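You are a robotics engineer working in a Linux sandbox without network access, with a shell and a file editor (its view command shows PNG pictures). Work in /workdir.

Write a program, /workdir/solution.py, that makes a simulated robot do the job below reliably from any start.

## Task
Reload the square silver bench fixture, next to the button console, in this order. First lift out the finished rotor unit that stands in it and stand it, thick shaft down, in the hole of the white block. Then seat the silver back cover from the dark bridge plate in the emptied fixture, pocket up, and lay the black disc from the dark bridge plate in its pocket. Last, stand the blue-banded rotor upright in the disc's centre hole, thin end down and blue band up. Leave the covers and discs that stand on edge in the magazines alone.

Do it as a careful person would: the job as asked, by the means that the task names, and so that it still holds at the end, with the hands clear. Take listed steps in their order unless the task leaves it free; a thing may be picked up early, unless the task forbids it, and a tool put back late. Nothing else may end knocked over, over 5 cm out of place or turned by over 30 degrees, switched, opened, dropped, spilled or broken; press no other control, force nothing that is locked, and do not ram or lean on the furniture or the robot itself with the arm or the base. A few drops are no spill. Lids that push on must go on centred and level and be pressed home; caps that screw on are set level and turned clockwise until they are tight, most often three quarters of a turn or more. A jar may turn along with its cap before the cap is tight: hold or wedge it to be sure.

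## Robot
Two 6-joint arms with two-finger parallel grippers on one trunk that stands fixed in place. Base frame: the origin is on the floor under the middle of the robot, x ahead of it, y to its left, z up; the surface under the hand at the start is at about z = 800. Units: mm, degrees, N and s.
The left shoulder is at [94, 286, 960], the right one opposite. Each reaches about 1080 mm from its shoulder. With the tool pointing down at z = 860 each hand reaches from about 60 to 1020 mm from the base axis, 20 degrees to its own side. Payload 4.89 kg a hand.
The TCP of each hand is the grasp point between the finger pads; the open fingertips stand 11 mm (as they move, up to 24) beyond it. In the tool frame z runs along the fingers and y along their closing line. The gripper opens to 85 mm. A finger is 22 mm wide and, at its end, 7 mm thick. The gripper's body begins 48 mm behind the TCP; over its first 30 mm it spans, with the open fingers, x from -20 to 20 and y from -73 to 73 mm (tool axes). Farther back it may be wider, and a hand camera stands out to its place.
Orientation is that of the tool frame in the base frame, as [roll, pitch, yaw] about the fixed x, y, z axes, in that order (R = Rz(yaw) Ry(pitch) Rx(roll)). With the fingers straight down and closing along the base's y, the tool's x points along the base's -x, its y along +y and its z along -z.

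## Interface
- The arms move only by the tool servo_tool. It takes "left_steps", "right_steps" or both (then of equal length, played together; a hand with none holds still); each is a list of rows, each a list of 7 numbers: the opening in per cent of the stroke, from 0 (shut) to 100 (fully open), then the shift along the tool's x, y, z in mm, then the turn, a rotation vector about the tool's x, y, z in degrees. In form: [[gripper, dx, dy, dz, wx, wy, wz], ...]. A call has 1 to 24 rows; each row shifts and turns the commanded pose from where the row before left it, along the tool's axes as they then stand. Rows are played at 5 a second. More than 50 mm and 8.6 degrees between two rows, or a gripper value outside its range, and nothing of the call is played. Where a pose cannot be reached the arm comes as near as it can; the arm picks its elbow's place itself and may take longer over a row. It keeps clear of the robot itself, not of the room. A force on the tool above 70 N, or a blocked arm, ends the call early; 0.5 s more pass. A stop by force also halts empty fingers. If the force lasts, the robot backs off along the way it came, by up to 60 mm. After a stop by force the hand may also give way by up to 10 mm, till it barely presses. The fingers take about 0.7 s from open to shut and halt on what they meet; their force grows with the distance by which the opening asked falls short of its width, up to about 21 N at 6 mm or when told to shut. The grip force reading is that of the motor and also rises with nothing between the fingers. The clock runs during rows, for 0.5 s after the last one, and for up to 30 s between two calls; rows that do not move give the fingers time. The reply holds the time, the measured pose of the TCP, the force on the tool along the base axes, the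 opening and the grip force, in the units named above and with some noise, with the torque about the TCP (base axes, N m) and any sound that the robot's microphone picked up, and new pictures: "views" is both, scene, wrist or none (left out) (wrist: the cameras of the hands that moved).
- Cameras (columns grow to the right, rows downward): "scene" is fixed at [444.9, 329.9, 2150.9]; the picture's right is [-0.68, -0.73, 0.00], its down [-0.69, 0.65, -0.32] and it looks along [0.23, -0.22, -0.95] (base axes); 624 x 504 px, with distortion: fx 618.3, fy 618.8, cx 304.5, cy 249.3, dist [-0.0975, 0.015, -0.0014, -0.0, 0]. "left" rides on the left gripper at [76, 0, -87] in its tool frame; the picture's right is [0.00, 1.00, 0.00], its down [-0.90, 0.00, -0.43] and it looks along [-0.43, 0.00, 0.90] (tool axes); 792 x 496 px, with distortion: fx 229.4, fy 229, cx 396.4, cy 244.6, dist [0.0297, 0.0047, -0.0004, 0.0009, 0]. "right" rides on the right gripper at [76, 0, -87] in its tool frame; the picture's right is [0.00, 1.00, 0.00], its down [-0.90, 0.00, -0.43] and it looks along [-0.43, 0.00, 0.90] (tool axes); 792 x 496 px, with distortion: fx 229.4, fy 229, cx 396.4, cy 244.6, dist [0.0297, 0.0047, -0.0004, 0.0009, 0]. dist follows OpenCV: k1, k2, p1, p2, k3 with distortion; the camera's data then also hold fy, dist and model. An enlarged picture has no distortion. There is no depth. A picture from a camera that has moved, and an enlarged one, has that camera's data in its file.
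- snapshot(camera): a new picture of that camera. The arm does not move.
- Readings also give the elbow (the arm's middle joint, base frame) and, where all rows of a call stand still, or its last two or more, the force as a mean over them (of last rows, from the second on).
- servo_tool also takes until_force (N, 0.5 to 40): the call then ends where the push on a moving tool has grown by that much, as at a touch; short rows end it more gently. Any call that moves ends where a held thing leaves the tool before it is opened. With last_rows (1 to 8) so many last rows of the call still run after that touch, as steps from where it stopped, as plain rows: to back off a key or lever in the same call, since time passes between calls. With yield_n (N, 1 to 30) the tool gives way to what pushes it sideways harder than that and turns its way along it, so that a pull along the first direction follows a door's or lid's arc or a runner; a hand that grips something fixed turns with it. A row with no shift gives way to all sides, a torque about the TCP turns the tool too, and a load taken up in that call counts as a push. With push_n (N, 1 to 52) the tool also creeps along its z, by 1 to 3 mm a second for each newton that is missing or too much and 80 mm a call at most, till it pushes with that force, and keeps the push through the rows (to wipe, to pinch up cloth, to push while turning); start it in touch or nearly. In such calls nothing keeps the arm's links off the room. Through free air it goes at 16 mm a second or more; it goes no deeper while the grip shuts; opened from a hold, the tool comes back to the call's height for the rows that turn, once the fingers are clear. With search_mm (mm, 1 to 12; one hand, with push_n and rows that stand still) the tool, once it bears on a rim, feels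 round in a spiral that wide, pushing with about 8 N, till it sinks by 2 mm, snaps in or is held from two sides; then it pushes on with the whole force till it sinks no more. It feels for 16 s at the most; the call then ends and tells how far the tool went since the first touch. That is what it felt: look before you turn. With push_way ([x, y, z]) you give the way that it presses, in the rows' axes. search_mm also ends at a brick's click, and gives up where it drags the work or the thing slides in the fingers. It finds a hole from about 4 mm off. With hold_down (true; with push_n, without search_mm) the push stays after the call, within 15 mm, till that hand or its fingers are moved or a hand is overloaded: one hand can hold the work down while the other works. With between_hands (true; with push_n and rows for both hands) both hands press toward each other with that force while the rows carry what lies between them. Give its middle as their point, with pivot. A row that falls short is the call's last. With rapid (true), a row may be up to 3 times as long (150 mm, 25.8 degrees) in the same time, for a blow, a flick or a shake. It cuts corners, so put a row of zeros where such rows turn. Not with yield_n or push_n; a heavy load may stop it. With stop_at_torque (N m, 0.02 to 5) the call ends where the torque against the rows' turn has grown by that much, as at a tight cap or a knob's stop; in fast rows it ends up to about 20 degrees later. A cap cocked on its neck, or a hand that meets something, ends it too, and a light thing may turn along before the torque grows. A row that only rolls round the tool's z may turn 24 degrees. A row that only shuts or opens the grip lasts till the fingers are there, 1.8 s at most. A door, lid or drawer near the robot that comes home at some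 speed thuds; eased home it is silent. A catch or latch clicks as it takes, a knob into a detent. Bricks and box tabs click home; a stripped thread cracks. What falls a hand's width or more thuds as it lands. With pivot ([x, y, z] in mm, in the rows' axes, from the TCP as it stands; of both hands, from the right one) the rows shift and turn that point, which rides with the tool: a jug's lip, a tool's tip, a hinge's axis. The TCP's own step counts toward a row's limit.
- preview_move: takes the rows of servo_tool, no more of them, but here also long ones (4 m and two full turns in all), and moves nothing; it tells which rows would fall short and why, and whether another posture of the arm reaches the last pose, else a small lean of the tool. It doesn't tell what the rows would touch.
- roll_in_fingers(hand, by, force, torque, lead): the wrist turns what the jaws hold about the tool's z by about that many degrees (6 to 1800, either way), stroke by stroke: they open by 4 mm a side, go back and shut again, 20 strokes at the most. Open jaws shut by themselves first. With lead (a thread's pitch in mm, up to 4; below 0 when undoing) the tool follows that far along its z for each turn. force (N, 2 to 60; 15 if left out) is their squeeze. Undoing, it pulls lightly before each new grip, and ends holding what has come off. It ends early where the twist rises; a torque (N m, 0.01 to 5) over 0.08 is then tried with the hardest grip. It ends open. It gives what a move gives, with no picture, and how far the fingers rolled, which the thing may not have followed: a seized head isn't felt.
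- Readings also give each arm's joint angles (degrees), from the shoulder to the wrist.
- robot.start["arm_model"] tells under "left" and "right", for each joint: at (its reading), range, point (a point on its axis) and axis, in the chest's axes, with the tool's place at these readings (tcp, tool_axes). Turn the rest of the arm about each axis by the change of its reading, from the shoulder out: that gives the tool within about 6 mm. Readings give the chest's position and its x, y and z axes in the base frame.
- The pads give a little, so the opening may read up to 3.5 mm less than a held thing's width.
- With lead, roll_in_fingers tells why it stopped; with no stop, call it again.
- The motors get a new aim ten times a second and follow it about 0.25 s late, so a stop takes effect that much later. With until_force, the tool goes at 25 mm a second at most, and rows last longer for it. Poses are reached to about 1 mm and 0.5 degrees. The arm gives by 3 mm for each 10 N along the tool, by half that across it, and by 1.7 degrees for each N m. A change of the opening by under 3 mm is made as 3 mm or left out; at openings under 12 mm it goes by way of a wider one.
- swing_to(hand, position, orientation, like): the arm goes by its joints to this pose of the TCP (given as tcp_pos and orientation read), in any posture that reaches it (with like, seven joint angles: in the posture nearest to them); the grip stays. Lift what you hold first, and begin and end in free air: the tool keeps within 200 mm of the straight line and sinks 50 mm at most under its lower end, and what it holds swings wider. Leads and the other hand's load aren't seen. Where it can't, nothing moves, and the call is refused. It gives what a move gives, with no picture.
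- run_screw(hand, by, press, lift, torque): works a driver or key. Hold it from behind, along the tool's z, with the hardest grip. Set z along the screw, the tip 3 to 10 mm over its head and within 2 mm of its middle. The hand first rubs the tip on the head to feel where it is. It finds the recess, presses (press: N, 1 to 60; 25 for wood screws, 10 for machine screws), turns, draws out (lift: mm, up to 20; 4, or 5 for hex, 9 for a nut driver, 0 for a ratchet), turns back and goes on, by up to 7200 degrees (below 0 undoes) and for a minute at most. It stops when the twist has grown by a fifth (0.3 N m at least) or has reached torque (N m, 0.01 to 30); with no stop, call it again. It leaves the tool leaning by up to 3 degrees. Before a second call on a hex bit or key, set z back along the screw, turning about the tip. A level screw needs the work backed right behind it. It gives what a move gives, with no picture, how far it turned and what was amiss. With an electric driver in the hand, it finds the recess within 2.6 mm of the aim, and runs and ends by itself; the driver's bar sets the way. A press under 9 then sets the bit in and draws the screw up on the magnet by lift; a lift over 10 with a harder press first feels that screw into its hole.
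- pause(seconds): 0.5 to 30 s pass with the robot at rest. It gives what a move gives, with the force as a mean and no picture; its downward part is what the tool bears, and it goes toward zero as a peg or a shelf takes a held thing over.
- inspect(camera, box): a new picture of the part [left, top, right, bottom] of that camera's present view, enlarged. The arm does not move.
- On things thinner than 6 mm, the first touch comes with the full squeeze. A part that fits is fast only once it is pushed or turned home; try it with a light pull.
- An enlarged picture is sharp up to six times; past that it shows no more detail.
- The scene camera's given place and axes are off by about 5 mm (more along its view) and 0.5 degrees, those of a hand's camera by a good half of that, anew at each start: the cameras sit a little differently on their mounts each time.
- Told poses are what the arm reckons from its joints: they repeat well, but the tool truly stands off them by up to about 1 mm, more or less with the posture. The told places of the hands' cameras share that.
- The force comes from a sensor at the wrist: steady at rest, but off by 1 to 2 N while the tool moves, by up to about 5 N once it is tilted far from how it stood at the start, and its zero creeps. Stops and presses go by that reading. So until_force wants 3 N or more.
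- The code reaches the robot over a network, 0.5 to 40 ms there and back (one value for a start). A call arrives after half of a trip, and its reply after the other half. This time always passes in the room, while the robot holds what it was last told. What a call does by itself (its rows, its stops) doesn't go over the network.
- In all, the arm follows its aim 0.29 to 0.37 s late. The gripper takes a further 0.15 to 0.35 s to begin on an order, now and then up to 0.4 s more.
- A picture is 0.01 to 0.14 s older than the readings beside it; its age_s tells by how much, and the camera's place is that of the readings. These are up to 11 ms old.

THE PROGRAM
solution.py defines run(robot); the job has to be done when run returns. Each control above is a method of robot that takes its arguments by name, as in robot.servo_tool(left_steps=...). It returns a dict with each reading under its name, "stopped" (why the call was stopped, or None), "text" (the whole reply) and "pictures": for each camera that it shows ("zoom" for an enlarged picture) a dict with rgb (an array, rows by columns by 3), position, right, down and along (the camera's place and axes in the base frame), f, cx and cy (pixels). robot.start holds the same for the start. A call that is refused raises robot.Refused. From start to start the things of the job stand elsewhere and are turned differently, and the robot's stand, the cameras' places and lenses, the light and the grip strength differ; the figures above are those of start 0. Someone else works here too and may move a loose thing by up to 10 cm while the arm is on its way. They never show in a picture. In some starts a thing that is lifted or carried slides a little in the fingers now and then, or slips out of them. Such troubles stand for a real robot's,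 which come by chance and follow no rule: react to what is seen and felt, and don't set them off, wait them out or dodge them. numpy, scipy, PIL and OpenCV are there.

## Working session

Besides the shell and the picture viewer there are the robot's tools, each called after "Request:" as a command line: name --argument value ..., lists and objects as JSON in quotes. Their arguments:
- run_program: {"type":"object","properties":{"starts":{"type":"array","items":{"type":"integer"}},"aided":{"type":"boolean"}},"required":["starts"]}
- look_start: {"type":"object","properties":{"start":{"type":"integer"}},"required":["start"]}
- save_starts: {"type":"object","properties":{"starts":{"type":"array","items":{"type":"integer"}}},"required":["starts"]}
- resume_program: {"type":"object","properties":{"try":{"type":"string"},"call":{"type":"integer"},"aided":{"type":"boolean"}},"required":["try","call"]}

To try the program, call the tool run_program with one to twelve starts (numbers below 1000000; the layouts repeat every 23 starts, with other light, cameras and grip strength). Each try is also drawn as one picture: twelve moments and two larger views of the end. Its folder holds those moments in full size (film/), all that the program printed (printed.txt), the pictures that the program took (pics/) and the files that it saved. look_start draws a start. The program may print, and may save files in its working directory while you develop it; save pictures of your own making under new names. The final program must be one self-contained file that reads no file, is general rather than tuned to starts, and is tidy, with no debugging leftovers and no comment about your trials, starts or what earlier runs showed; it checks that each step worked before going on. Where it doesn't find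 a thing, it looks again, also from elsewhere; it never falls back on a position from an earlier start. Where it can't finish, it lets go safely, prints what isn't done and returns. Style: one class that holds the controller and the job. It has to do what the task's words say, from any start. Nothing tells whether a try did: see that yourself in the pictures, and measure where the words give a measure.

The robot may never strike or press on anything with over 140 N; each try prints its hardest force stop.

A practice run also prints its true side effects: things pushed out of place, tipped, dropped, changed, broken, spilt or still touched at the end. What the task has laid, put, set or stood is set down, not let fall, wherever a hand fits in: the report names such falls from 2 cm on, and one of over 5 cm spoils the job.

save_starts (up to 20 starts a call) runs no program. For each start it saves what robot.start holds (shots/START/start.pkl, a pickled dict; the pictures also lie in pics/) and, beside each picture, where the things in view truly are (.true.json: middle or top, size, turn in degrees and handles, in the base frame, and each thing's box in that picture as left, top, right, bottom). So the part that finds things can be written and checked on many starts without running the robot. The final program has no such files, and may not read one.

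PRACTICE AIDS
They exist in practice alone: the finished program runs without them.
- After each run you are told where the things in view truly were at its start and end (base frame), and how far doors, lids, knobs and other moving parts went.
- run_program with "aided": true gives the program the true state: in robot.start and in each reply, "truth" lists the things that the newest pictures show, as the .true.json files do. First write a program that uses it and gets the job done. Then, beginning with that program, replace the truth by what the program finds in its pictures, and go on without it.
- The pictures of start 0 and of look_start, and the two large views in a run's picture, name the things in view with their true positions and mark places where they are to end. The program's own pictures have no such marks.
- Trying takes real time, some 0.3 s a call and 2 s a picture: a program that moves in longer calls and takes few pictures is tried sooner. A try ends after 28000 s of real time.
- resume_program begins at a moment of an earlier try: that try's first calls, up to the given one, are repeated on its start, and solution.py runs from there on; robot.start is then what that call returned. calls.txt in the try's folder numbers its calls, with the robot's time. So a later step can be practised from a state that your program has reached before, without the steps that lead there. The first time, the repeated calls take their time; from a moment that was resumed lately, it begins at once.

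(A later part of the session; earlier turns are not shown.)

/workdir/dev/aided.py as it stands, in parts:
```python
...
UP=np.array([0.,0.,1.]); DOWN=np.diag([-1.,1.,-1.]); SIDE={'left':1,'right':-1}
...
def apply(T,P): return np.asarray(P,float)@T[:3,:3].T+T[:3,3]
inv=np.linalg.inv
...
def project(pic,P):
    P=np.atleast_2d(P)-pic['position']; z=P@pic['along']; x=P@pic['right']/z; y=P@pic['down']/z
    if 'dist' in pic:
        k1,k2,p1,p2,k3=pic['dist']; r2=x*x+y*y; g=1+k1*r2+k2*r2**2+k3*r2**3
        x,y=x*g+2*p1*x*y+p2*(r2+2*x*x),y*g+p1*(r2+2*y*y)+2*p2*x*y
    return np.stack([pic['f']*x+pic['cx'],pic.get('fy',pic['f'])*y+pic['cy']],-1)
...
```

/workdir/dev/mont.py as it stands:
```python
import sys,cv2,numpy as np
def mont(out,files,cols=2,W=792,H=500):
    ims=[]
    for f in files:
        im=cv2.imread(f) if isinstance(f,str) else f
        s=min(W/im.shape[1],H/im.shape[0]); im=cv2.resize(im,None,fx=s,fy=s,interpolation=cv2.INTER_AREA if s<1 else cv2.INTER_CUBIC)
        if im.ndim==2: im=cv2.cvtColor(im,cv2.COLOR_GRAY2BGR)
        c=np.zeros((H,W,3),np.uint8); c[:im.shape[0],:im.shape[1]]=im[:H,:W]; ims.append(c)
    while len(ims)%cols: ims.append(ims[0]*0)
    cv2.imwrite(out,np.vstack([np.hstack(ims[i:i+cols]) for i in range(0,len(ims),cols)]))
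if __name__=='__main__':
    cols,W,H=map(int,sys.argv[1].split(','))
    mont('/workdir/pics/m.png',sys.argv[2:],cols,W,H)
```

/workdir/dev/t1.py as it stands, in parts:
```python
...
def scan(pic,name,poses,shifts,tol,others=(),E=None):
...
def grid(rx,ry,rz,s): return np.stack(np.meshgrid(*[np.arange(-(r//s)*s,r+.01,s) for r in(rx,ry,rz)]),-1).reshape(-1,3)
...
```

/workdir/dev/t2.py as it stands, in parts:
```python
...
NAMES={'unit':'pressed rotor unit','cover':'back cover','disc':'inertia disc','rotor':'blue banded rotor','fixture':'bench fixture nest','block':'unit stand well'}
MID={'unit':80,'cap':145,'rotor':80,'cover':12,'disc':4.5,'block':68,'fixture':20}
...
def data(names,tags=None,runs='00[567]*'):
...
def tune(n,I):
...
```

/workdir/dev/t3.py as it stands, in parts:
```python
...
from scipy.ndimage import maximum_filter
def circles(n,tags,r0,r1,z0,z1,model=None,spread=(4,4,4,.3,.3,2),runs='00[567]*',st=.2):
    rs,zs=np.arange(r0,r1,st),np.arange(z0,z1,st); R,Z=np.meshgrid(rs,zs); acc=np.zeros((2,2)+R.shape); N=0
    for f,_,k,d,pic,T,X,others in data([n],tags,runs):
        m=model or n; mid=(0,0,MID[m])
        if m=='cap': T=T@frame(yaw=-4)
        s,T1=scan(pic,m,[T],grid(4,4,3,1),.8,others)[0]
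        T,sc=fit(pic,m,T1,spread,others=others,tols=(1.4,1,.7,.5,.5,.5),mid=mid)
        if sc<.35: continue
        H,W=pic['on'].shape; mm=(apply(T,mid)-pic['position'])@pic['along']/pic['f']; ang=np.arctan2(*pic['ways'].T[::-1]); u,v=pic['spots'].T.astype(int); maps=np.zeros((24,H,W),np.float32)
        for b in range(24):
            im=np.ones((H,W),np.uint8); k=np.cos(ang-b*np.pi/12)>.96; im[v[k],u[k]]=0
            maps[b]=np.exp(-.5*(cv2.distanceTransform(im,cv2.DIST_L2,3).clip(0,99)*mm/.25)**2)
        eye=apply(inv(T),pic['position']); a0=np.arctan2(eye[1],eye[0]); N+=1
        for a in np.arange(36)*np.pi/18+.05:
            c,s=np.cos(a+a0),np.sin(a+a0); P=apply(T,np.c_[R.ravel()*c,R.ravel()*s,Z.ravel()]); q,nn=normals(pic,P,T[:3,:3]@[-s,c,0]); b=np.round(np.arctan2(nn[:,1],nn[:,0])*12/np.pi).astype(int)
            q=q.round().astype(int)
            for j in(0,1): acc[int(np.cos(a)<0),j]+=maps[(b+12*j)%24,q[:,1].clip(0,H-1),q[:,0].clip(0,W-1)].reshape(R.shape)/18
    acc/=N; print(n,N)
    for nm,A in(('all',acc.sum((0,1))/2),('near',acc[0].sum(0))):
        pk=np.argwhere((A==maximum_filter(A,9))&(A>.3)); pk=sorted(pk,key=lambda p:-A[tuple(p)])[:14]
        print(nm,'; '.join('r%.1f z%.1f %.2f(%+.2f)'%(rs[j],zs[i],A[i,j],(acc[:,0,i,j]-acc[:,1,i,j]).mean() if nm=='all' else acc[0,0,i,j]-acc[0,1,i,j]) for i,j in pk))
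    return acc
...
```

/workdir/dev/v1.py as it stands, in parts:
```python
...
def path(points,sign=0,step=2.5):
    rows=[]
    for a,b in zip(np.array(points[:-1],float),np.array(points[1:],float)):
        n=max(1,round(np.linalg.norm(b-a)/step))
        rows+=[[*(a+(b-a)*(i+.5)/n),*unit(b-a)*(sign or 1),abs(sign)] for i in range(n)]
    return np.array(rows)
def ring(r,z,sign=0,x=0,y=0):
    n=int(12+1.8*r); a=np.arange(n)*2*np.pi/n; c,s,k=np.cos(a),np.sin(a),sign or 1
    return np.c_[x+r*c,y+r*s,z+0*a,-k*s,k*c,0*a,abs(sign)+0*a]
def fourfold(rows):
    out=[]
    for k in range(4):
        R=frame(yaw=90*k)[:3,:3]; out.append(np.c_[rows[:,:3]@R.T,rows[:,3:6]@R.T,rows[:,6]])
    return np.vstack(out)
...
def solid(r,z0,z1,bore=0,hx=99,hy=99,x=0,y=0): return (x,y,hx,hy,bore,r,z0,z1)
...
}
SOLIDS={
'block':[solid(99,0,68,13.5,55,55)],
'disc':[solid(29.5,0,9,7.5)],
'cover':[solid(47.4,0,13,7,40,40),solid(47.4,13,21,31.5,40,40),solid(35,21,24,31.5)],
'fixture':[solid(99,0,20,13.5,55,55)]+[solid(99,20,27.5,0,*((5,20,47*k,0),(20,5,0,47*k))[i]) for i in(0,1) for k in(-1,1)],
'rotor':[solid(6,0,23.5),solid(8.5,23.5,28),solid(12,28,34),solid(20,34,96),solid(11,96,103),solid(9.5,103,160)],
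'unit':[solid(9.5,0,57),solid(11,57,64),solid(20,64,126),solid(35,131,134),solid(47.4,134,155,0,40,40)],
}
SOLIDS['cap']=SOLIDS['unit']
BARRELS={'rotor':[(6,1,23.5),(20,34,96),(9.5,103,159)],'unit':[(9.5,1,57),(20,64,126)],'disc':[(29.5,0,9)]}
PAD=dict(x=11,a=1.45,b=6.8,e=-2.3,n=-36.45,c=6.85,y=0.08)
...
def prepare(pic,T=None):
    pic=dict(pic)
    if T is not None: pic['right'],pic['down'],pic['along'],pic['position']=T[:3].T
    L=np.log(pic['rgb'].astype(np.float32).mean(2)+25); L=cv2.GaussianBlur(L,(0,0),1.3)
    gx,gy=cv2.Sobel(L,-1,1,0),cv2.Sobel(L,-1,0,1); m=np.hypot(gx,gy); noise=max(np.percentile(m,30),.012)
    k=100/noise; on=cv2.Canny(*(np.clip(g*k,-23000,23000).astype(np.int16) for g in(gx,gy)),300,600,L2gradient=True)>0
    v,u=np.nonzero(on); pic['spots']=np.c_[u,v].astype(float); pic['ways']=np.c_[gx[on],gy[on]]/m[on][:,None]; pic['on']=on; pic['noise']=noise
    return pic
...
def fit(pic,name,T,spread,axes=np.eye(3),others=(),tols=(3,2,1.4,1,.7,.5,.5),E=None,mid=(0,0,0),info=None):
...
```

View /workdir/pics/m.png

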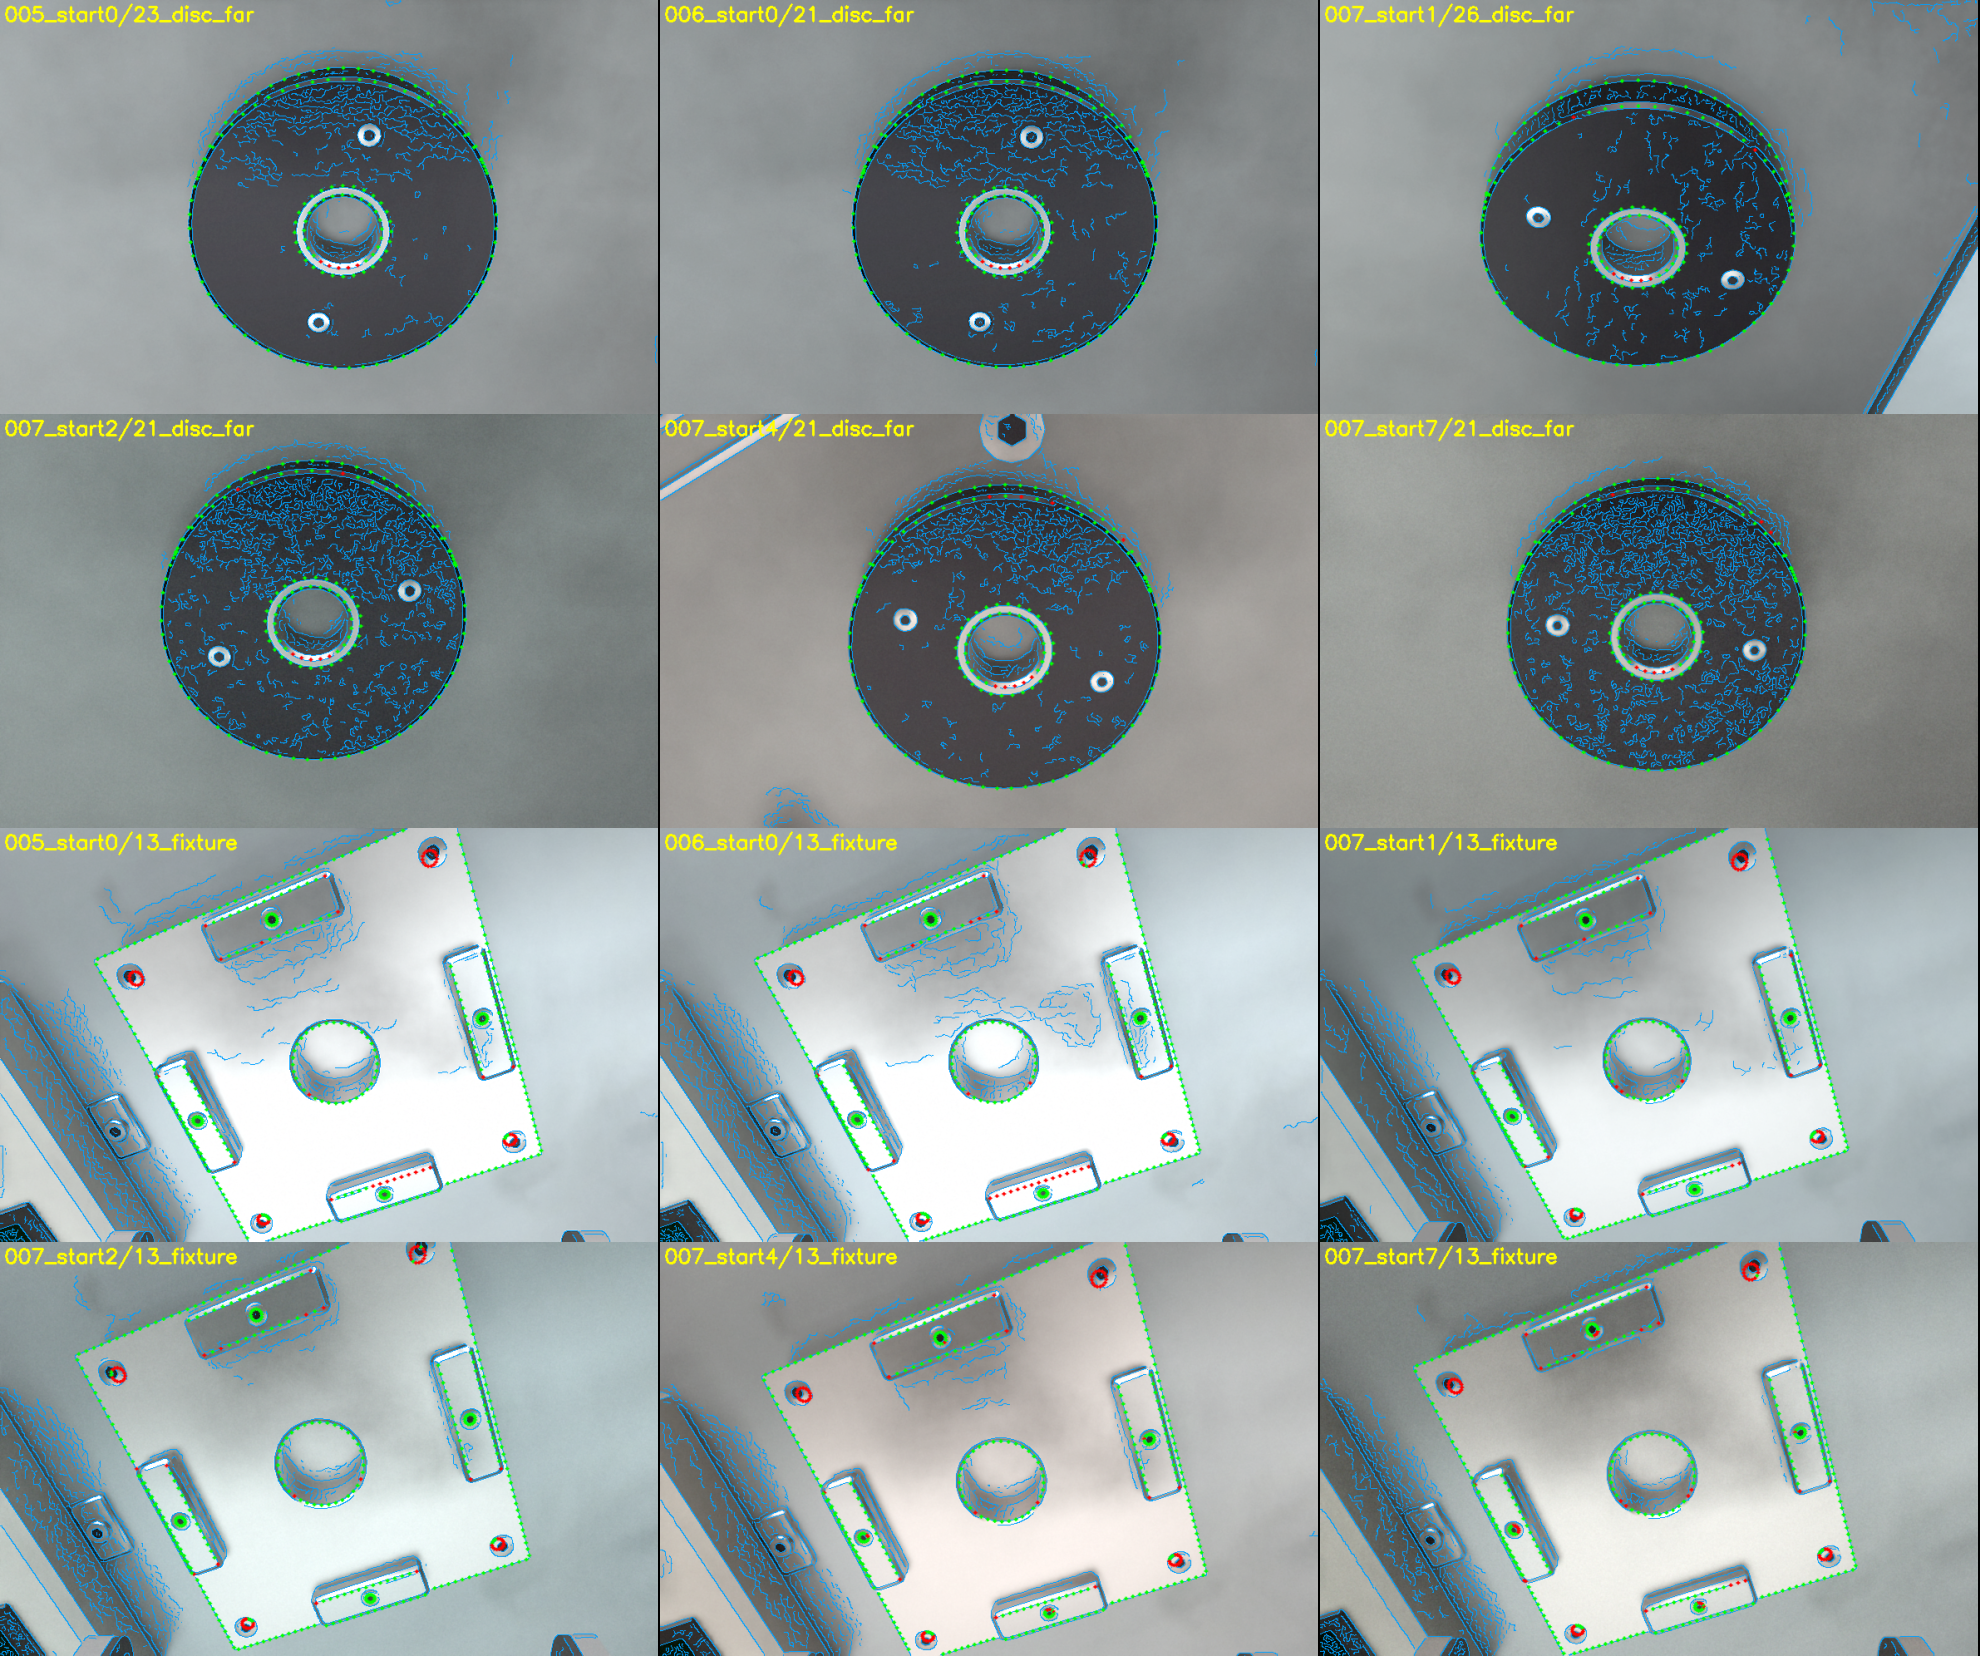

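```bash
cd /workdir/dev; python3 - <<'E'
s=open('v1.py').read()
a=s.index('F={'); b=s.index('SOLIDS={')
s=s[:a]+'''F={
'block':[(square,55.4,68,0,1,4),(ring,13.5,67.5,-1),(square,55.4,0,0,0,4),(posts,55.4,55.4,0,68,4)],
'disc':[(ring,29.7,9,-1),(ring,30,.6,-1),(ring,9.15,9,1),(ring,7.7,9,-1)],
'cover':[(square,39.7,21,13),(square,39.6,0,13),(posts,39.7,26.7,0,21),(posts,26.7,39.7,0,21),(ring,37.5,24.2),(ring,32.2,23.4),(ring,6.8,13,-1),(ring,9.1,13,1),(ring,11.9,13,-1),(ring,13.9,13)],
'fixture':[(square,56,20),(square,56,0),(ring,14.7,19.8),(lambda x,y:fourfold(ring(2,20,-1,x,y)),48,48),(lambda x,z:fourfold(ring(1.5,z,-1,x,0)),48,27.7),
           (lambda x,z:fourfold(path([(x,-18,z),(x,18,z)])),43.2,27.5),(lambda x,z:fourfold(path([(x,-18,z),(x,18,z)])),52.9,27.7)],
'rotor':[(ring,6,1),(ring,8.5,23.5),(ring,12,28),(ring,19.7,34),(ring,19.7,65),(ring,19.7,96),(ring,11,103),(ring,9.5,110),(ring,9.5,120),(ring,9.5,159)],
'unit':[(ring,9.5,1),(ring,11,57),(ring,19.7,64),(ring,19.7,95),(ring,19.7,126),(ring,37.5,131)],
'cap':[(square,39.7,134,13),(square,39.7,155,13),(posts,39.7,26.7,134,155),(posts,26.7,39.7,134,155),(ring,6.6,154.5,-1),(ring,9.1,154.5,1),(ring,11.9,154.5,-1)],
}
'''+s[b:]
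s=s.replace("solid(35,21,24,31.5)","solid(37.3,21,24,32.5)").replace("solid(47.4,0,13,7,40,40),solid(47.4,13,21,31.5,40,40)","solid(46.8,0,13,7,39.6,39.6),solid(46.8,13,21,32.3,39.6,39.6)")
s=s.replace("solid(20,34,96)","solid(19.7,34,96)").replace("solid(20,64,126)","solid(19.7,64,126)").replace("(20,34,96)","(19.7,34,96)").replace("(20,64,126)","(19.7,64,126)").replace("solid(35,131,134),solid(47.4,134,155,0,40,40)","solid(37.3,131,134),solid(46.8,134,154.4,0,39.6,39.6)").replace("(29.5,0,9)]}","(30,.6,8.4)]}")
s=s.replace("solid(99,0,68,13.5,55,55)","solid(99,0,67.5,13.5,55,55)").replace("solid(99,0,20,13.5,55,55)","solid(99,0,19.8,14,56,56)").replace("47*k","48*k")
s=s.replace("mean(2)+25)","mean(2)+70)").replace("max(np.percentile(m,30),.012)","max(np.percentile(m,30),.014)")
open('v1.py','w').write(s)
E
cat > t4.py <<'E'
from t2 import *
SETS={'block':['','under'],'disc':['far','near','in'],'cover':['far','near','in','put'],'fixture':['','under'],'unit':['far','near','in','put'],'rotor':['far','near','in','rest']}
rows=[]; names=list(SETS); cams={}
for n,tags in SETS.items():
    I=[]
    for f,_,k,d,pic,T,X,others in data([n],tags,sys.argv[1] if len(sys.argv)>1 else '00[567]*'):
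        if n in('cover','disc') and d['truth'][NAMES[n]]['tilt']>1: continue
        mid=(0,0,MID[n]); info={}
        s,T1=scan(pic,n,[T],grid(4,4,3,1),.8,others)[0]
        T1,sc=fit(pic,n,T1,(4,4,4,.3,.3,1),others=others,tols=(1.4,1,.7,.5,.5,.5),mid=mid,info=info)
        if sc<.3: continue
        I.append(info); rows.append((n,apply(T1,mid)-apply(T,mid),apply(T,mid)-pic['position'],T[:3,2],X,cams.setdefault((f[4:10],d['cam']),len(cams)),f))
    tune(n,I)
A=[];b=[]
for n,e,ray,ax,X,c,f in rows:
    a=np.zeros((3,3+12+3*len(cams))); a[:,:3]=X[:3,:3]; i=names.index(n); a[:,3+2*i]=ray/100; a[:,4+2*i]=ax
    lever=ray-X[:3,:3]@[-65,0,75]; a[:,15+3*c:18+3*c]=np.cross(X[:3,:3].T,lever).T*np.pi/180; A.append(a); b.append(e)
A=np.vstack(A); b=np.concatenate(b); pr=np.r_[[.01]*3,[.1,.3]*6,[4]*3*len(cams)]; w=np.ones(len(b))
for _ in range(8):
    x=np.linalg.solve(A.T@(A*w[:,None])+np.diag(pr),A.T@(w*b)); r=b-A@x; w=1/(1+(r/.8)**2)
print('bias',x[:3])
for i,n in enumerate(names):
    m=np.array([q[0]==n for q in rows]); print(n,'scale%% %.2f dz %.2f'%tuple(x[3+2*i:5+2*i]),'rms',r.reshape(-1,3)[m].std(0),'raw rms',np.sqrt((b.reshape(-1,3)[m]**2).mean(0)),m.sum())
print(x[15:].reshape(-1,3).T)
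E
python3 t4.py; python3 - <<'E'
from t3 import *
circles('rotor',['far','near','in','rest'],3,22,-3,40)
circles('rotor',['far','near','in','rest'],6,22,92,164)
E
```

```text
   block (55.4, 68, 0, 1, 4) N 1298 hit 0.93 then 0.95 dr,dz [-0.01  0.05]
   block (13.5, 67.5, -1) N 458 hit 0.91 then 0.97 dr,dz [-0.06 -0.19]
   block (55.4, 0, 0, 0, 4) N 222 hit 0.92 then 0.95 dr,dz [0.03 0.25]
   block (55.4, 55.4, 0, 68, 4) N 355 hit 0.95 then 0.96 dr,dz [0.01 0.  ]
   disc (29.7, 9, -1) N 1170 hit 0.84 then 0.79 dr,dz [ 0.13 -0.24]
   disc (30, 0.6, -1) N 544 hit 0.92 then 0.92 dr,dz [0.03 0.11]
   disc (9.15, 9, 1) N 504 hit 0.97 then 0.99 dr,dz [-0.05  0.05]
   disc (7.7, 9, -1) N 450 hit 0.81 then 0.83 dr,dz [0.02 0.03]
   disc ('barrel', (30, 0.6, 8.4)) N 144 hit 0.97 then 0.98 dr,dz [-0.02  0.  ]
   cover (39.7, 21, 13) N 2521 hit 0.77 then 0.79 dr,dz [-0.16  0.17]
   cover (39.6, 0, 13) N 840 hit 0.79 then 0.81 dr,dz [ 0.03 -0.01]
   cover (39.7, 26.7, 0, 21) N 419 hit 0.69 then 0.68 dr,dz [0.12 0.  ]
   cover (26.7, 39.7, 0, 21) N 419 hit 0.62 then 0.65 dr,dz [ 0.15 -0.  ]
   cover (37.5, 24.2) N 1944 hit 0.67 then 0.72 dr,dz [-0.05  0.03]
   cover (32.2, 23.4) N 1557 hit 0.81 then 0.87 dr,dz [-0.02 -0.11]
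   cover (6.8, 13, -1) N 595 hit 0.95 then 0.96 dr,dz [ 0.04 -0.08]
   cover (9.1, 13, 1) N 691 hit 0.95 then 0.96 dr,dz [ 0.08 -0.01]
   cover (11.9, 13, -1) N 810 hit 0.93 then 0.95 dr,dz [ 0.1  -0.01]
   cover (13.9, 13) N 902 hit 0.79 then 0.84 dr,dz [ 0.02 -0.05]
   fixture (56, 20) N 1420 hit 0.91 then 0.92 dr,dz [ 0.06 -0.19]
   fixture (56, 0) N 270 hit 0.75 then 0.84 dr,dz [-0.09  0.7 ]
   fixture (14.7, 19.8) N 311 hit 0.79 then 0.84 dr,dz [ 0.07 -0.06]
   fixture (48, 48) N 535 hit 0.76 then 0.81 dr,dz [0.06 0.34]
   fixture (48, 27.7) N 481 hit 0.83 then 0.84 dr,dz [ 0.01 -0.18]
   fixture (43.2, 27.5) N 469 hit 0.78 then 0.83 dr,dz [-0.05 -0.29]
   fixture (52.9, 27.7) N 518 hit 0.87 then 0.86 dr,dz [-0.04  0.24]
   unit (9.5, 1) N 44 hit 0.44 then 0.59 dr,dz [-0.01  0.02]
   unit (19.7, 64) N 749 hit 0.82 then 0.88 dr,dz [0.06 0.15]
   unit (19.7, 95) N 772 hit 0.50 then 0.68 dr,dz [-0.04 -0.01]
   unit (19.7, 126) N 62 hit 0.22 then 0.72 dr,dz [ 0.27 -0.76]
   unit (37.5, 131) N 419 hit 0.54 then 0.66 dr,dz [0.17 0.06]
   unit ('barrel', (9.5, 1, 57)) N 1190 hit 0.48 then 0.53 dr,dz [0.08 0.  ]
   unit ('barrel', (19.7, 64, 126)) N 1647 hit 0.75 then 0.77 dr,dz [ 0.06 -0.  ]
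   rotor (6, 1) N 362 hit 0.28 then 0.51 dr,dz [ 0.19 -0.52]
   rotor (8.5, 23.5) N 488 hit 0.19 then 0.45 dr,dz [-0.01 -0.94]
   rotor (12, 28) N 549 hit 0.50 then 0.71 dr,dz [-0.02  0.08]
   rotor (19.7, 34) N 897 hit 0.62 then 0.75 dr,dz [-0.18  0.13]
   rotor (19.7, 65) N 648 hit 0.46 then 0.65 dr,dz [ 0.08 -0.09]
   rotor (19.7, 96) N 760 hit 0.59 then 0.76 dr,dz [-0.02  0.19]
   rotor (11, 103) N 238 hit 0.33 then 0.52 dr,dz [ 0.08 -0.25]
   rotor (9.5, 110) N 275 hit 0.10 then 0.17 dr,dz [ 0.06 -0.09]
   rotor (9.5, 120) N 336 hit 0.10 then 0.23 dr,dz [-0.27 -0.22]
   rotor (9.5, 159) N 326 hit 0.50 then 0.71 dr,dz [-0.16 -0.28]
   rotor ('barrel', (6, 1, 23.5)) N 592 hit 0.72 then 0.77 dr,dz [0.04 0.  ]
   rotor ('barrel', (19.7, 34, 96)) N 1736 hit 0.79 then 0.79 dr,dz [ 0.08 -0.  ]
   rotor ('barrel', (9.5, 103, 159)) N 1104 hit 0.61 then 0.66 dr,dz [0.1 0. ]
bias [ 0.6  -0.36 -1.34]
block scale% 0.39 dz -0.49 rms [0.23 0.15 0.39] raw rms [0.93 0.62 0.61] 14
disc scale% -0.10 dz -0.33 rms [0.24 0.24 0.48] raw rms [0.87 0.35 1.18] 18
cover scale% 0.70 dz -0.32 rms [0.41 0.41 0.52] raw rms [0.62 0.57 0.68] 25
fixture scale% -0.25 dz -0.03 rms [0.44 0.3  0.32] raw rms [1.09 0.58 1.54] 12
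unit scale% 0.56 dz -2.41 rms [0.72 0.32 0.56] raw rms [1.02 0.58 2.66] 33
rotor scale% 0.68 dz 0.99 rms [0.72 0.66 1.04] raw rms [0.87 1.48 1.17] 28
[[-0.01  0.27  0.02  0.07 -0.15 -0.01 -0.33 -0.18 -0.03  0.22  0.02]
 [ 0.16 -0.24  0.02  0.04 -0.01  0.07 -0.16  0.01  0.42 -0.2  -0.26]
 [ 0.06  0.05 -0.02  0.02 -0.08  0.06 -0.07  0.11 -0.08  0.01  0.07]]
rotor 28
all r19.4 z34.2 0.33(+0.11)
near r19.6 z34.0 0.46(+0.10)
rotor 28
all 
near r19.8 z96.2 0.45(-0.08)
```

```bash
cd /workdir/dev; sed -i 's/^BIAS=.*/BIAS=np.array([.4,0.2,-.9])/' t1.py; cat > t5.py <<'E'
from t2 import *
def side(pic,T,z0,z1,r,s=9):
    eye=apply(inv(T),pic['position']); a=np.arctan2(eye[1],eye[0]); v=np.array([-np.sin(a),np.cos(a),0]); u=np.array([np.cos(a),np.sin(a),0])
    Z,Y=np.meshgrid(np.arange(z0,z1,1/s),np.arange(-r,r,1/s)); P=Z[...,None]*UP+Y[...,None]*v
    q=project(pic,apply(T,P.reshape(-1,3))).reshape(*Z.shape,2).astype(np.float32)
    im=cv2.remap(pic['rgb'],q[...,0],q[...,1],cv2.INTER_CUBIC)[...,::-1]; im=(255*(im/255.)**.7).astype(np.uint8)
    for z in range(0,int(z1),10):
        x=int((z-z0)*s); cv2.line(im,(x,0),(x,14),(0,255,0)); cv2.line(im,(x,r*s-4),(x,r*s+4),(0,255,0)); cv2.putText(im,str(z),(x+2,14),0,.45,(0,255,255))
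    cv2.putText(im,'eye r%.0f z%.0f'%(np.hypot(*eye[:2]),eye[2]),(5,40),0,.6,(0,255,255),2)
    return im
ims=[]
for n,tags,runs in(('rotor',['far'],'007_start[17]'),('rotor',['in'],'007_start7'),('unit',['held'],'007_start7')):
    for f,_,k,d,pic,T,X,others in data([n],tags,runs):
        s,T1=scan(pic,n,[T],grid(3,3,3,1),.8,others)[0]
        T1,sc=fit(pic,n,T1,(4,4,4,.3,.3,1),others=others,tols=(1.4,1,.7,.5,.5,.5),mid=(0,0,80)); print(f,apply(inv(T),T1[:3,3]))
        ims.append(side(pic,T1,-8,170,24,5))
mont('/workdir/pics/m.png',ims[:8],2,890,240)
E
python3 t5.py
```

```text
007_start1/33_rotor_far [ 2.21 -0.43  2.69]
007_start1/40_rotor_far [ 1.36 -0.37  1.97]
007_start7/28_rotor_far [ 1.31 -0.09  1.81]
007_start7/35_rotor_far [ 2.98 -0.92  0.3 ]
007_start7/30_rotor_in [-0.66  0.05  0.56]
007_start7/37_rotor_in [-0.3  -0.59  1.16]
007_start7/09_unit_held [ 1.95  0.27 -2.99]
007_start7/11_unit_held [ 1.33 -0.27 -2.96]
```

View /workdir/pics/m.png

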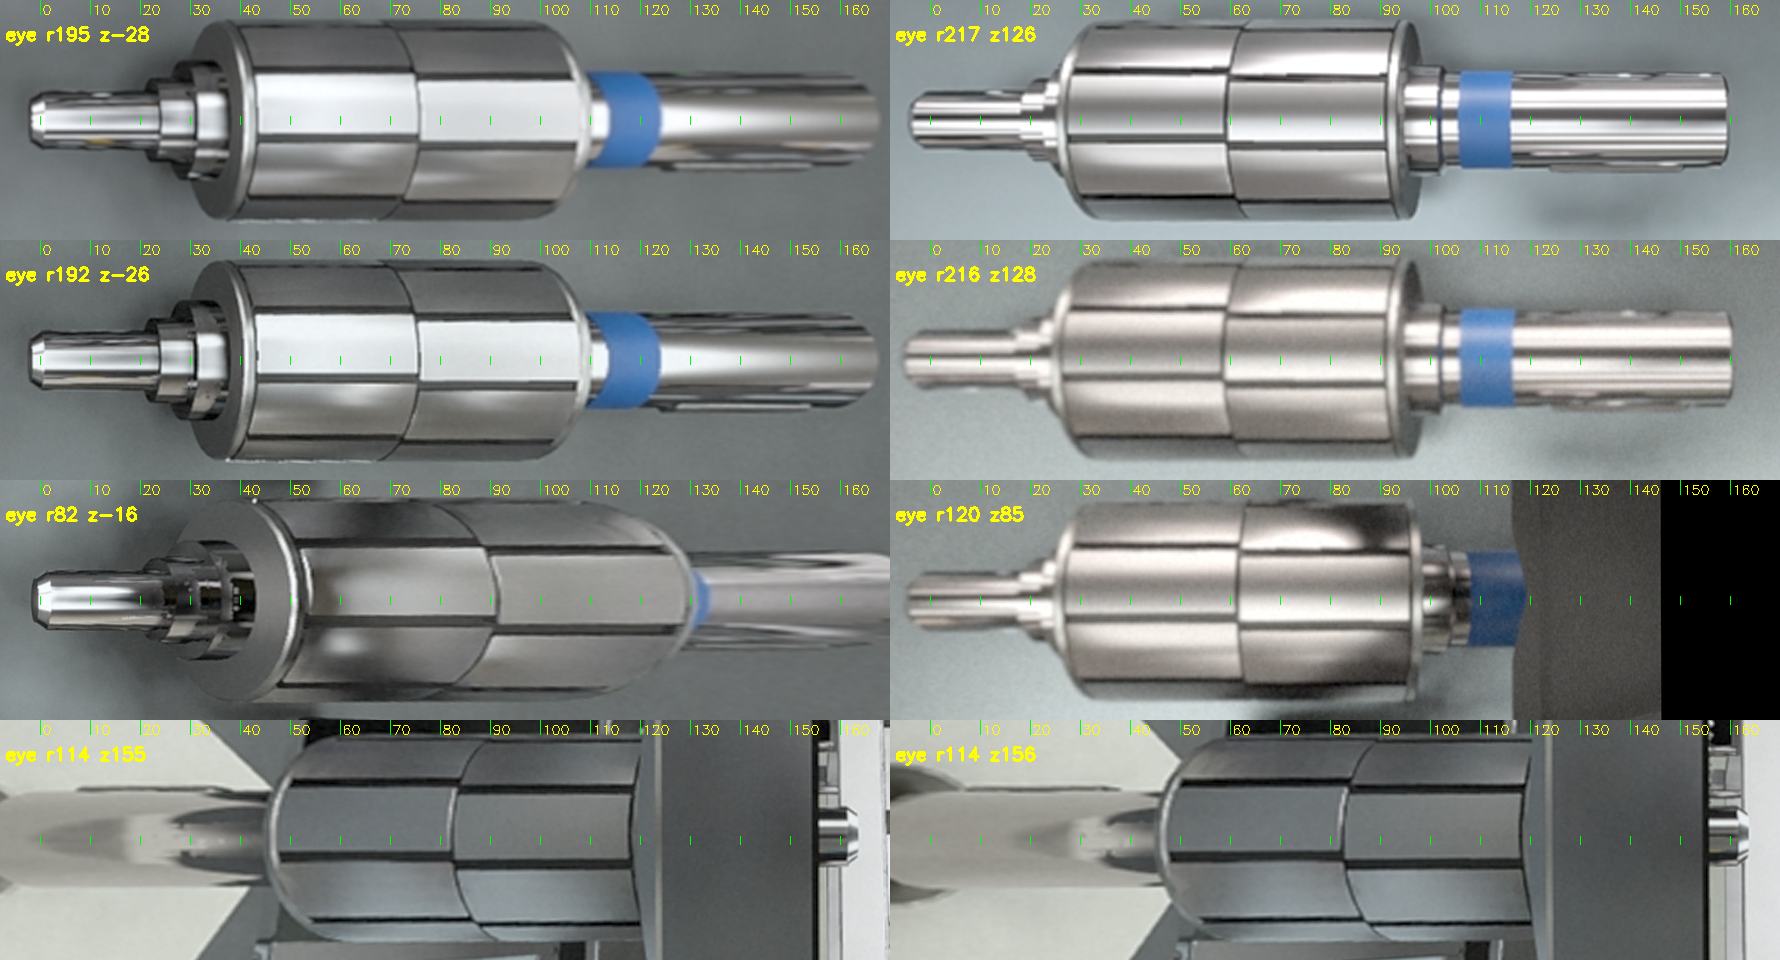

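```bash
cd /workdir/dev; python3 - <<'E'
s=open('v1.py').read()
a=s.index("'rotor':[(ring"); b=s.index('SOLIDS={')
s=s[:a]+'''''rotor':[(ring,4.8,0),(ring,6,1.5),(ring,8.5,24.5),(ring,12,30),(ring,19.3,36),(ring,19.8,38.3),(ring,19.8,67),(ring,19.8,98),(ring,11,104),(ring,9.6,109),(ring,9.6,119),(ring,9.3,160)],
'unit':[(ring,9.3,0),(ring,11,56),(ring,19.7,62),(ring,19.8,93),(ring,19.5,124),(ring,37.5,128.5)],
'cap':[(square,39.7,131.5,13),(square,39.7,152.5,13),(posts,39.7,26.7,131.5,152.5),(posts,26.7,39.7,131.5,152.5),(ring,6.6,152,-1),(ring,9.1,152,1),(ring,11.9,152,-1)],
}
'''[1:]+s[b:]
s=s.replace("''rotor':[(ring,4.8","'rotor':[(ring,4.8")
a=s.index("'rotor':[solid"); b=s.index('PAD=')
s=s[:a]+"""'rotor':[solid(6,1.5,24.5),solid(8.5,24.5,30),solid(12,30,36),solid(19.6,36.2,97.8),solid(11,98,104),solid(9.4,104,160)],
'unit':[solid(9.4,0,56),solid(11,56,62),solid(19.6,62.2,123.8),solid(37.3,128.5,131.5),solid(46.8,131.5,152,0,39.6,39.6)],
}
SOLIDS['cap']=SOLIDS['unit']
BARRELS={'rotor':[(6,1.5,24.5),(19.8,37,97),(9.5,104,159)],'unit':[(9.5,1,56),(19.8,63,123)],'disc':[(30,.6,8.4)]}
"""+s[b:]
s=s.replace("pic['rgb'].astype(np.float32).mean(2)+70","pic['rgb']@np.float32([.55,.3,.15])+70")
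s=s.replace("(square,55.4,68,0,1,4),(ring,13.5,67.5,-1),(square,55.4,0,0,0,4),(posts,55.4,55.4,0,68,4)","(square,55.3,67.7,0,1,4),(ring,13.4,67.1,-1),(square,55.3,0,0,0,4),(posts,55.3,55.3,0,68,4)").replace("solid(99,0,67.5,13.5,55,55)","solid(99,0,67.1,13.4,55,55)")
s=s.replace("(square,39.7,21,13),(square,39.6,0,13),(posts,39.7,26.7,0,21),(posts,26.7,39.7,0,21),(ring,37.5,24.2),(ring,32.2,23.4),(ring,6.8,13,-1),(ring,9.1,13,1),(ring,11.9,13,-1),(ring,13.9,13)","(square,39.4,21,13),(square,39.5,0,13),(posts,39.6,26.6,0,21),(posts,26.6,39.6,0,21),(ring,37.3,24),(ring,32,23.1),(ring,6.8,12.8,-1),(ring,9.1,12.8,1),(ring,11.9,12.8,-1),(ring,13.9,12.8)").replace("solid(46.8,0,13,7,39.6,39.6),solid(46.8,13,21,32.3,39.6,39.6),solid(37.3,21,24,32.5)","solid(46.5,0,12.8,6.8,39.4,39.4),solid(46.5,12.8,21,32,39.4,39.4),solid(37.2,21,23.2,32)")
s=s.replace("(ring,29.7,9,-1),(ring,30,.6,-1),(ring,9.15,9,1),(ring,7.7,9,-1)","(ring,29.8,8.6,-1),(ring,30,.5,-1),(ring,9.1,8.9,1),(ring,7.7,8.9,-1)").replace("solid(29.5,0,9,7.5)","solid(29.7,.5,8.8,7.6)")
open('v1.py','w').write(s)
E
python3 t4.py | grep -v -e '  block' -e '  fixt' -e '  disc' -e '  cover'; python3 t2.py rotor far,in,held v | head -50
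```

```text
   unit (9.3, 0) N 84 hit 0.39 then 0.54 dr,dz [ 0.11 -0.07]
   unit (19.7, 62) N 763 hit 0.80 then 0.86 dr,dz [0.1  0.08]
   unit (19.8, 93) N 793 hit 0.48 then 0.68 dr,dz [-0.05 -0.08]
   unit (19.5, 124) N 34 hit 0.16 then 0.21 dr,dz [ 0.07 -0.24]
   unit (37.5, 128.5) N 418 hit 0.52 then 0.66 dr,dz [-0.03  0.03]
   unit ('barrel', (9.5, 1, 56)) N 1249 hit 0.47 then 0.53 dr,dz [0.03 0.  ]
   unit ('barrel', (19.8, 63, 123)) N 1607 hit 0.75 then 0.76 dr,dz [-0.01 -0.  ]
   rotor (4.8, 0) N 422 hit 0.55 then 0.76 dr,dz [-0.31 -0.03]
   rotor (6, 1.5) N 508 hit 0.33 then 0.59 dr,dz [0.11 0.29]
   rotor (8.5, 24.5) N 488 hit 0.46 then 0.78 dr,dz [-0.05 -0.36]
   rotor (12, 30) N 553 hit 0.53 then 0.77 dr,dz [-0.03  0.03]
   rotor (19.3, 36) N 817 hit 0.66 then 0.81 dr,dz [0.03 0.06]
   rotor (19.8, 38.3) N 669 hit 0.49 then 0.59 dr,dz [0.03 0.07]
   rotor (19.8, 67) N 667 hit 0.47 then 0.68 dr,dz [ 0.05 -0.17]
   rotor (19.8, 98) N 776 hit 0.62 then 0.78 dr,dz [-0.11  0.17]
   rotor (11, 104) N 240 hit 0.34 then 0.66 dr,dz [-0.1  0.3]
   rotor (9.6, 109) N 276 hit 0.29 then 0.55 dr,dz [ 0.05 -0.42]
   rotor (9.6, 119) N 330 hit 0.38 then 0.75 dr,dz [ 0.01 -0.43]
   rotor (9.3, 160) N 333 hit 0.56 then 0.78 dr,dz [ 0.16 -0.14]
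   rotor ('barrel', (6, 1.5, 24.5)) N 640 hit 0.74 then 0.80 dr,dz [0.06 0.  ]
   rotor ('barrel', (19.8, 37, 97)) N 1680 hit 0.79 then 0.78 dr,dz [ 0.04 -0.  ]
   rotor ('barrel', (9.5, 104, 159)) N 1134 hit 0.63 then 0.68 dr,dz [0.02 0.  ]
bias [ 0.11 -0.16  0.27]
block scale% 0.20 dz 0.13 rms [0.26 0.16 0.39] raw rms [0.49 0.41 0.61] 14
disc scale% 0.05 dz 0.29 rms [0.26 0.24 0.45] raw rms [0.49 0.43 0.5 ] 18
cover scale% 0.34 dz 0.13 rms [0.39 0.42 0.43] raw rms [0.75 0.63 0.76] 25
fixture scale% -0.23 dz 0.32 rms [0.4  0.28 0.33] raw rms [0.72 0.41 0.47] 12
unit scale% 0.51 dz 0.01 rms [0.76 0.32 0.63] raw rms [1.22 0.37 1.05] 33
rotor scale% 0.29 dz -0.39 rms [0.6  0.49 0.59] raw rms [0.61 0.75 0.92] 28
[[-0.01  0.27  0.02  0.05 -0.15 -0.02 -0.34 -0.19 -0.03  0.21  0.03]
 [ 0.18 -0.18 -0.01  0.12 -0.01  0.1  -0.19  0.06  0.41 -0.18 -0.22]
 [ 0.06  0.04 -0.02  0.03 -0.09  0.06 -0.08  0.1  -0.09  0.    0.06]]
007_start1/33_rotor_far      r 0.74 0.62 world [ 0.46 -0.55 -1.52] tool [-0.25 -0.55  1.57] rot [ 0.   -0.04 -0.11]
007_start1/35_rotor_in       r 0.82 0.61 world [ 0.29 -1.05 -0.97] tool [-0.14 -1.05  1.  ] rot [-0.   -0.16 -0.05]
007_start1/36_rotor_held     r 0.79 0.60 world [ 0.45 -0.73 -0.67] tool [ 0.82 -0.45  0.56] rot [ 0.02 -0.    0.44]
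007_start1/37_rotor_held     r 0.71 0.58 world [ 0.75 -1.3  -0.56] tool [ 1.37 -0.75  0.37] rot [-0.03 -0.    1.48]
007_start1/40_rotor_far      l 0.62 0.52 world [ 0.26 -0.02 -1.12] tool [-0.78 -0.27  0.81] rot [-0.1   0.   -0.02]
007_start1/42_rotor_in       l 0.62 0.51 world [ 0.96 -1.09 -2.09] tool [-0.7  -0.97  2.25] rot [-0.06  0.   -0.32]
007_start1/43_rotor_held     l 0.61 0.51 world [-0.17  0.8  -0.28] tool [ 0.65  0.51 -0.25] rot [-0.04 -0.07  0.  ]
007_start1/45_rotor_held     l 0.62 0.51 world [ 0.55  0.43 -0.33] tool [0.13 0.68 0.34] rot [-0.06 -0.01  0.  ]
007_start2/28_rotor_far      r 0.83 0.65 world [ 0.19 -0.29 -1.6 ] tool [ 0.37 -0.29  1.57] rot [-0.   -0.05 -0.09]
007_start2/30_rotor_in       r 0.89 0.64 world [ 0.13 -0.1  -0.89] tool [ 0.18 -0.1   0.88] rot [ 0.   -0.03  0.15]
007_start2/31_rotor_held     r 0.72 0.49 world [ 1.27 -0.54 -0.87] tool [ 0.81 -1.27  0.64] rot [-0.14  0.    1.64]
007_start2/32_rotor_held     r 0.91 0.63 world [ 0.07 -0.07 -0.6 ] tool [ 0.28 -0.08  0.54] rot [ 0.05 -0.   -0.08]
007_start2/35_rotor_far      l 0.62 0.50 world [-0.31 -1.25 -1.32] tool [-0.05  0.3   1.82] rot [-0.07 -0.    0.22]
007_start2/37_rotor_in       l 0.64 0.59 world [-0.88 -0.61 -0.57] tool [0.02 0.89 0.83] rot [ 0.01 -0.    0.25]
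007_start2/38_rotor_held     l 0.39 0.33 world [-1.59 -0.52  0.04] tool [ 0.77 -1.24 -0.82] rot [-0.09  0.04  0.  ]
007_start2/40_rotor_held     l 0.39 0.32 world [-1.96 -0.51  0.06] tool [ 0.99 -1.41 -1.06] rot [ 0.16 -0.09  0.  ]
007_start4/28_rotor_far      l 0.82 0.63 world [-0.88 -1.11 -0.31] tool [ 0.94 -1.11 -0.01] rot [-0.   -0.04 -0.16]
007_start4/30_rotor_in       l 0.88 0.62 world [-0.58 -0.82  0.02] tool [ 0.54 -0.82 -0.22] rot [ 0.   -0.03  0.05]
007_start4/31_rotor_held     l 0.90 0.62 world [-0.18 -0.47 -0.35] tool [-0.32 -0.17  0.49] rot [-0.02  0.   -0.13]
007_start4/32_rotor_held     l 0.86 0.61 world [ 0.26 -0.49  0.29] tool [-0.56  0.26 -0.1 ] rot [ 0.1  -0.    0.57]
007_start4/35_rotor_far      l 0.59 0.46 world [-0.16 -0.26 -0.6 ] tool [-0.61 -0.16  0.25] rot [0.04 0.   0.15]
007_start4/37_rotor_in       l 0.62 0.54 world [ 0.11 -0.52  0.26] tool [-0.18  0.11 -0.55] rot [-0.07 -0.    0.12]
007_start4/38_rotor_held     l 0.53 0.49 world [-2.12  0.19 -0.54] tool [ 1.84 -0.56 -1.07] rot [0.09 0.14 0.  ]
007_start4/40_rotor_held     l 0.52 0.46 world [-1.73  0.3   0.54] tool [ 0.84 -0.3  -1.61] rot [0.22 0.07 0.  ]
007_start7/28_rotor_far      r 0.79 0.65 world [-0.38 -0.25 -1.05] tool [ 0.53 -0.25  0.99] rot [ 0.   -0.   -0.17]
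007_start7/30_rotor_in       r 0.82 0.63 world [-0.4  -0.24 -0.15] tool [ 0.41 -0.24  0.09] rot [-0.   -0.07 -0.19]
007_start7/31_rotor_held     r 0.78 0.62 world [-0.2  -1.25  0.24] tool [ 1.21  0.2  -0.41] rot [-0.04 -0.    0.77]
007_start7/32_rotor_held     r 0.84 0.64 world [ 0.11 -0.45 -0.06] tool [ 0.46 -0.12  0.  ] rot [-0.03  0.    0.24]
007_start7/35_rotor_far      l 0.58 0.47 world [ 0.79 -1.16 -0.67] tool [ 0.35 -0.8   1.29] rot [-0.05  0.   -0.11]
007_start7/37_rotor_in       l 0.61 0.52 world [ 0.93 -0.93  0.08] tool [ 0.71 -0.93  0.6 ] rot [-0.07  0.   -0.27]
007_start7/38_rotor_held     l 0.55 0.47 world [ 1.17 -0.31 -0.43] tool [-0.46  0.51  1.08] rot [-0.01 -0.02  0.  ]
007_start7/40_rotor_held     l 0.57 0.45 world [ 1.4  -0.42 -0.12] tool [-0.87  0.56  1.03] rot [ 0.17 -0.1   0.  ]
tool median [ 0.36 -0.26  0.52] mad [0.7  0.75 0.77] 32
   rotor (4.8, 0) N 464 hit 0.55 then 0.72 dr,dz [-0.25 -0.04]
   rotor (6, 1.5) N 554 hit 0.36 then 0.58 dr,dz [0.11 0.27]
   rotor (8.5, 24.5) N 548 hit 0.47 then 0.76 dr,dz [-0.03 -0.34]
   rotor (12, 30) N 628 hit 0.50 then 0.75 dr,dz [0.02 0.06]
   rotor (19.3, 36) N 895 hit 0.65 then 0.79 dr,dz [0.04 0.05]
   rotor (19.8, 38.3) N 752 hit 0.50 then 0.60 dr,dz [-0.07  0.08]
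   rotor (19.8, 67) N 727 hit 0.40 then 0.60 dr,dz [ 0.06 -0.07]
   rotor (19.8, 98) N 798 hit 0.60 then 0.73 dr,dz [-0.07  0.05]
   rotor (11, 104) N 292 hit 0.33 then 0.56 dr,dz [-0.12  0.23]
   rotor (9.6, 109) N 298 hit 0.20 then 0.46 dr,dz [-0.1  -0.45]
   rotor (9.6, 119) N 200 hit 0.40 then 0.73 dr,dz [ 0.04 -0.37]
   rotor (9.3, 160) N 279 hit 0.58 then 0.77 dr,dz [ 0.08 -0.14]
   rotor ('barrel', (6, 1.5, 24.5)) N 736 hit 0.73 then 0.80 dr,dz [ 0.01 -0.  ]
   rotor ('barrel', (19.8, 37, 97)) N 1864 hit 0.68 then 0.72 dr,dz [0.09 0.01]
   rotor ('barrel', (9.5, 104, 159)) N 884 hit 0.61 then 0.67 dr,dz [0.06 0.  ]
```

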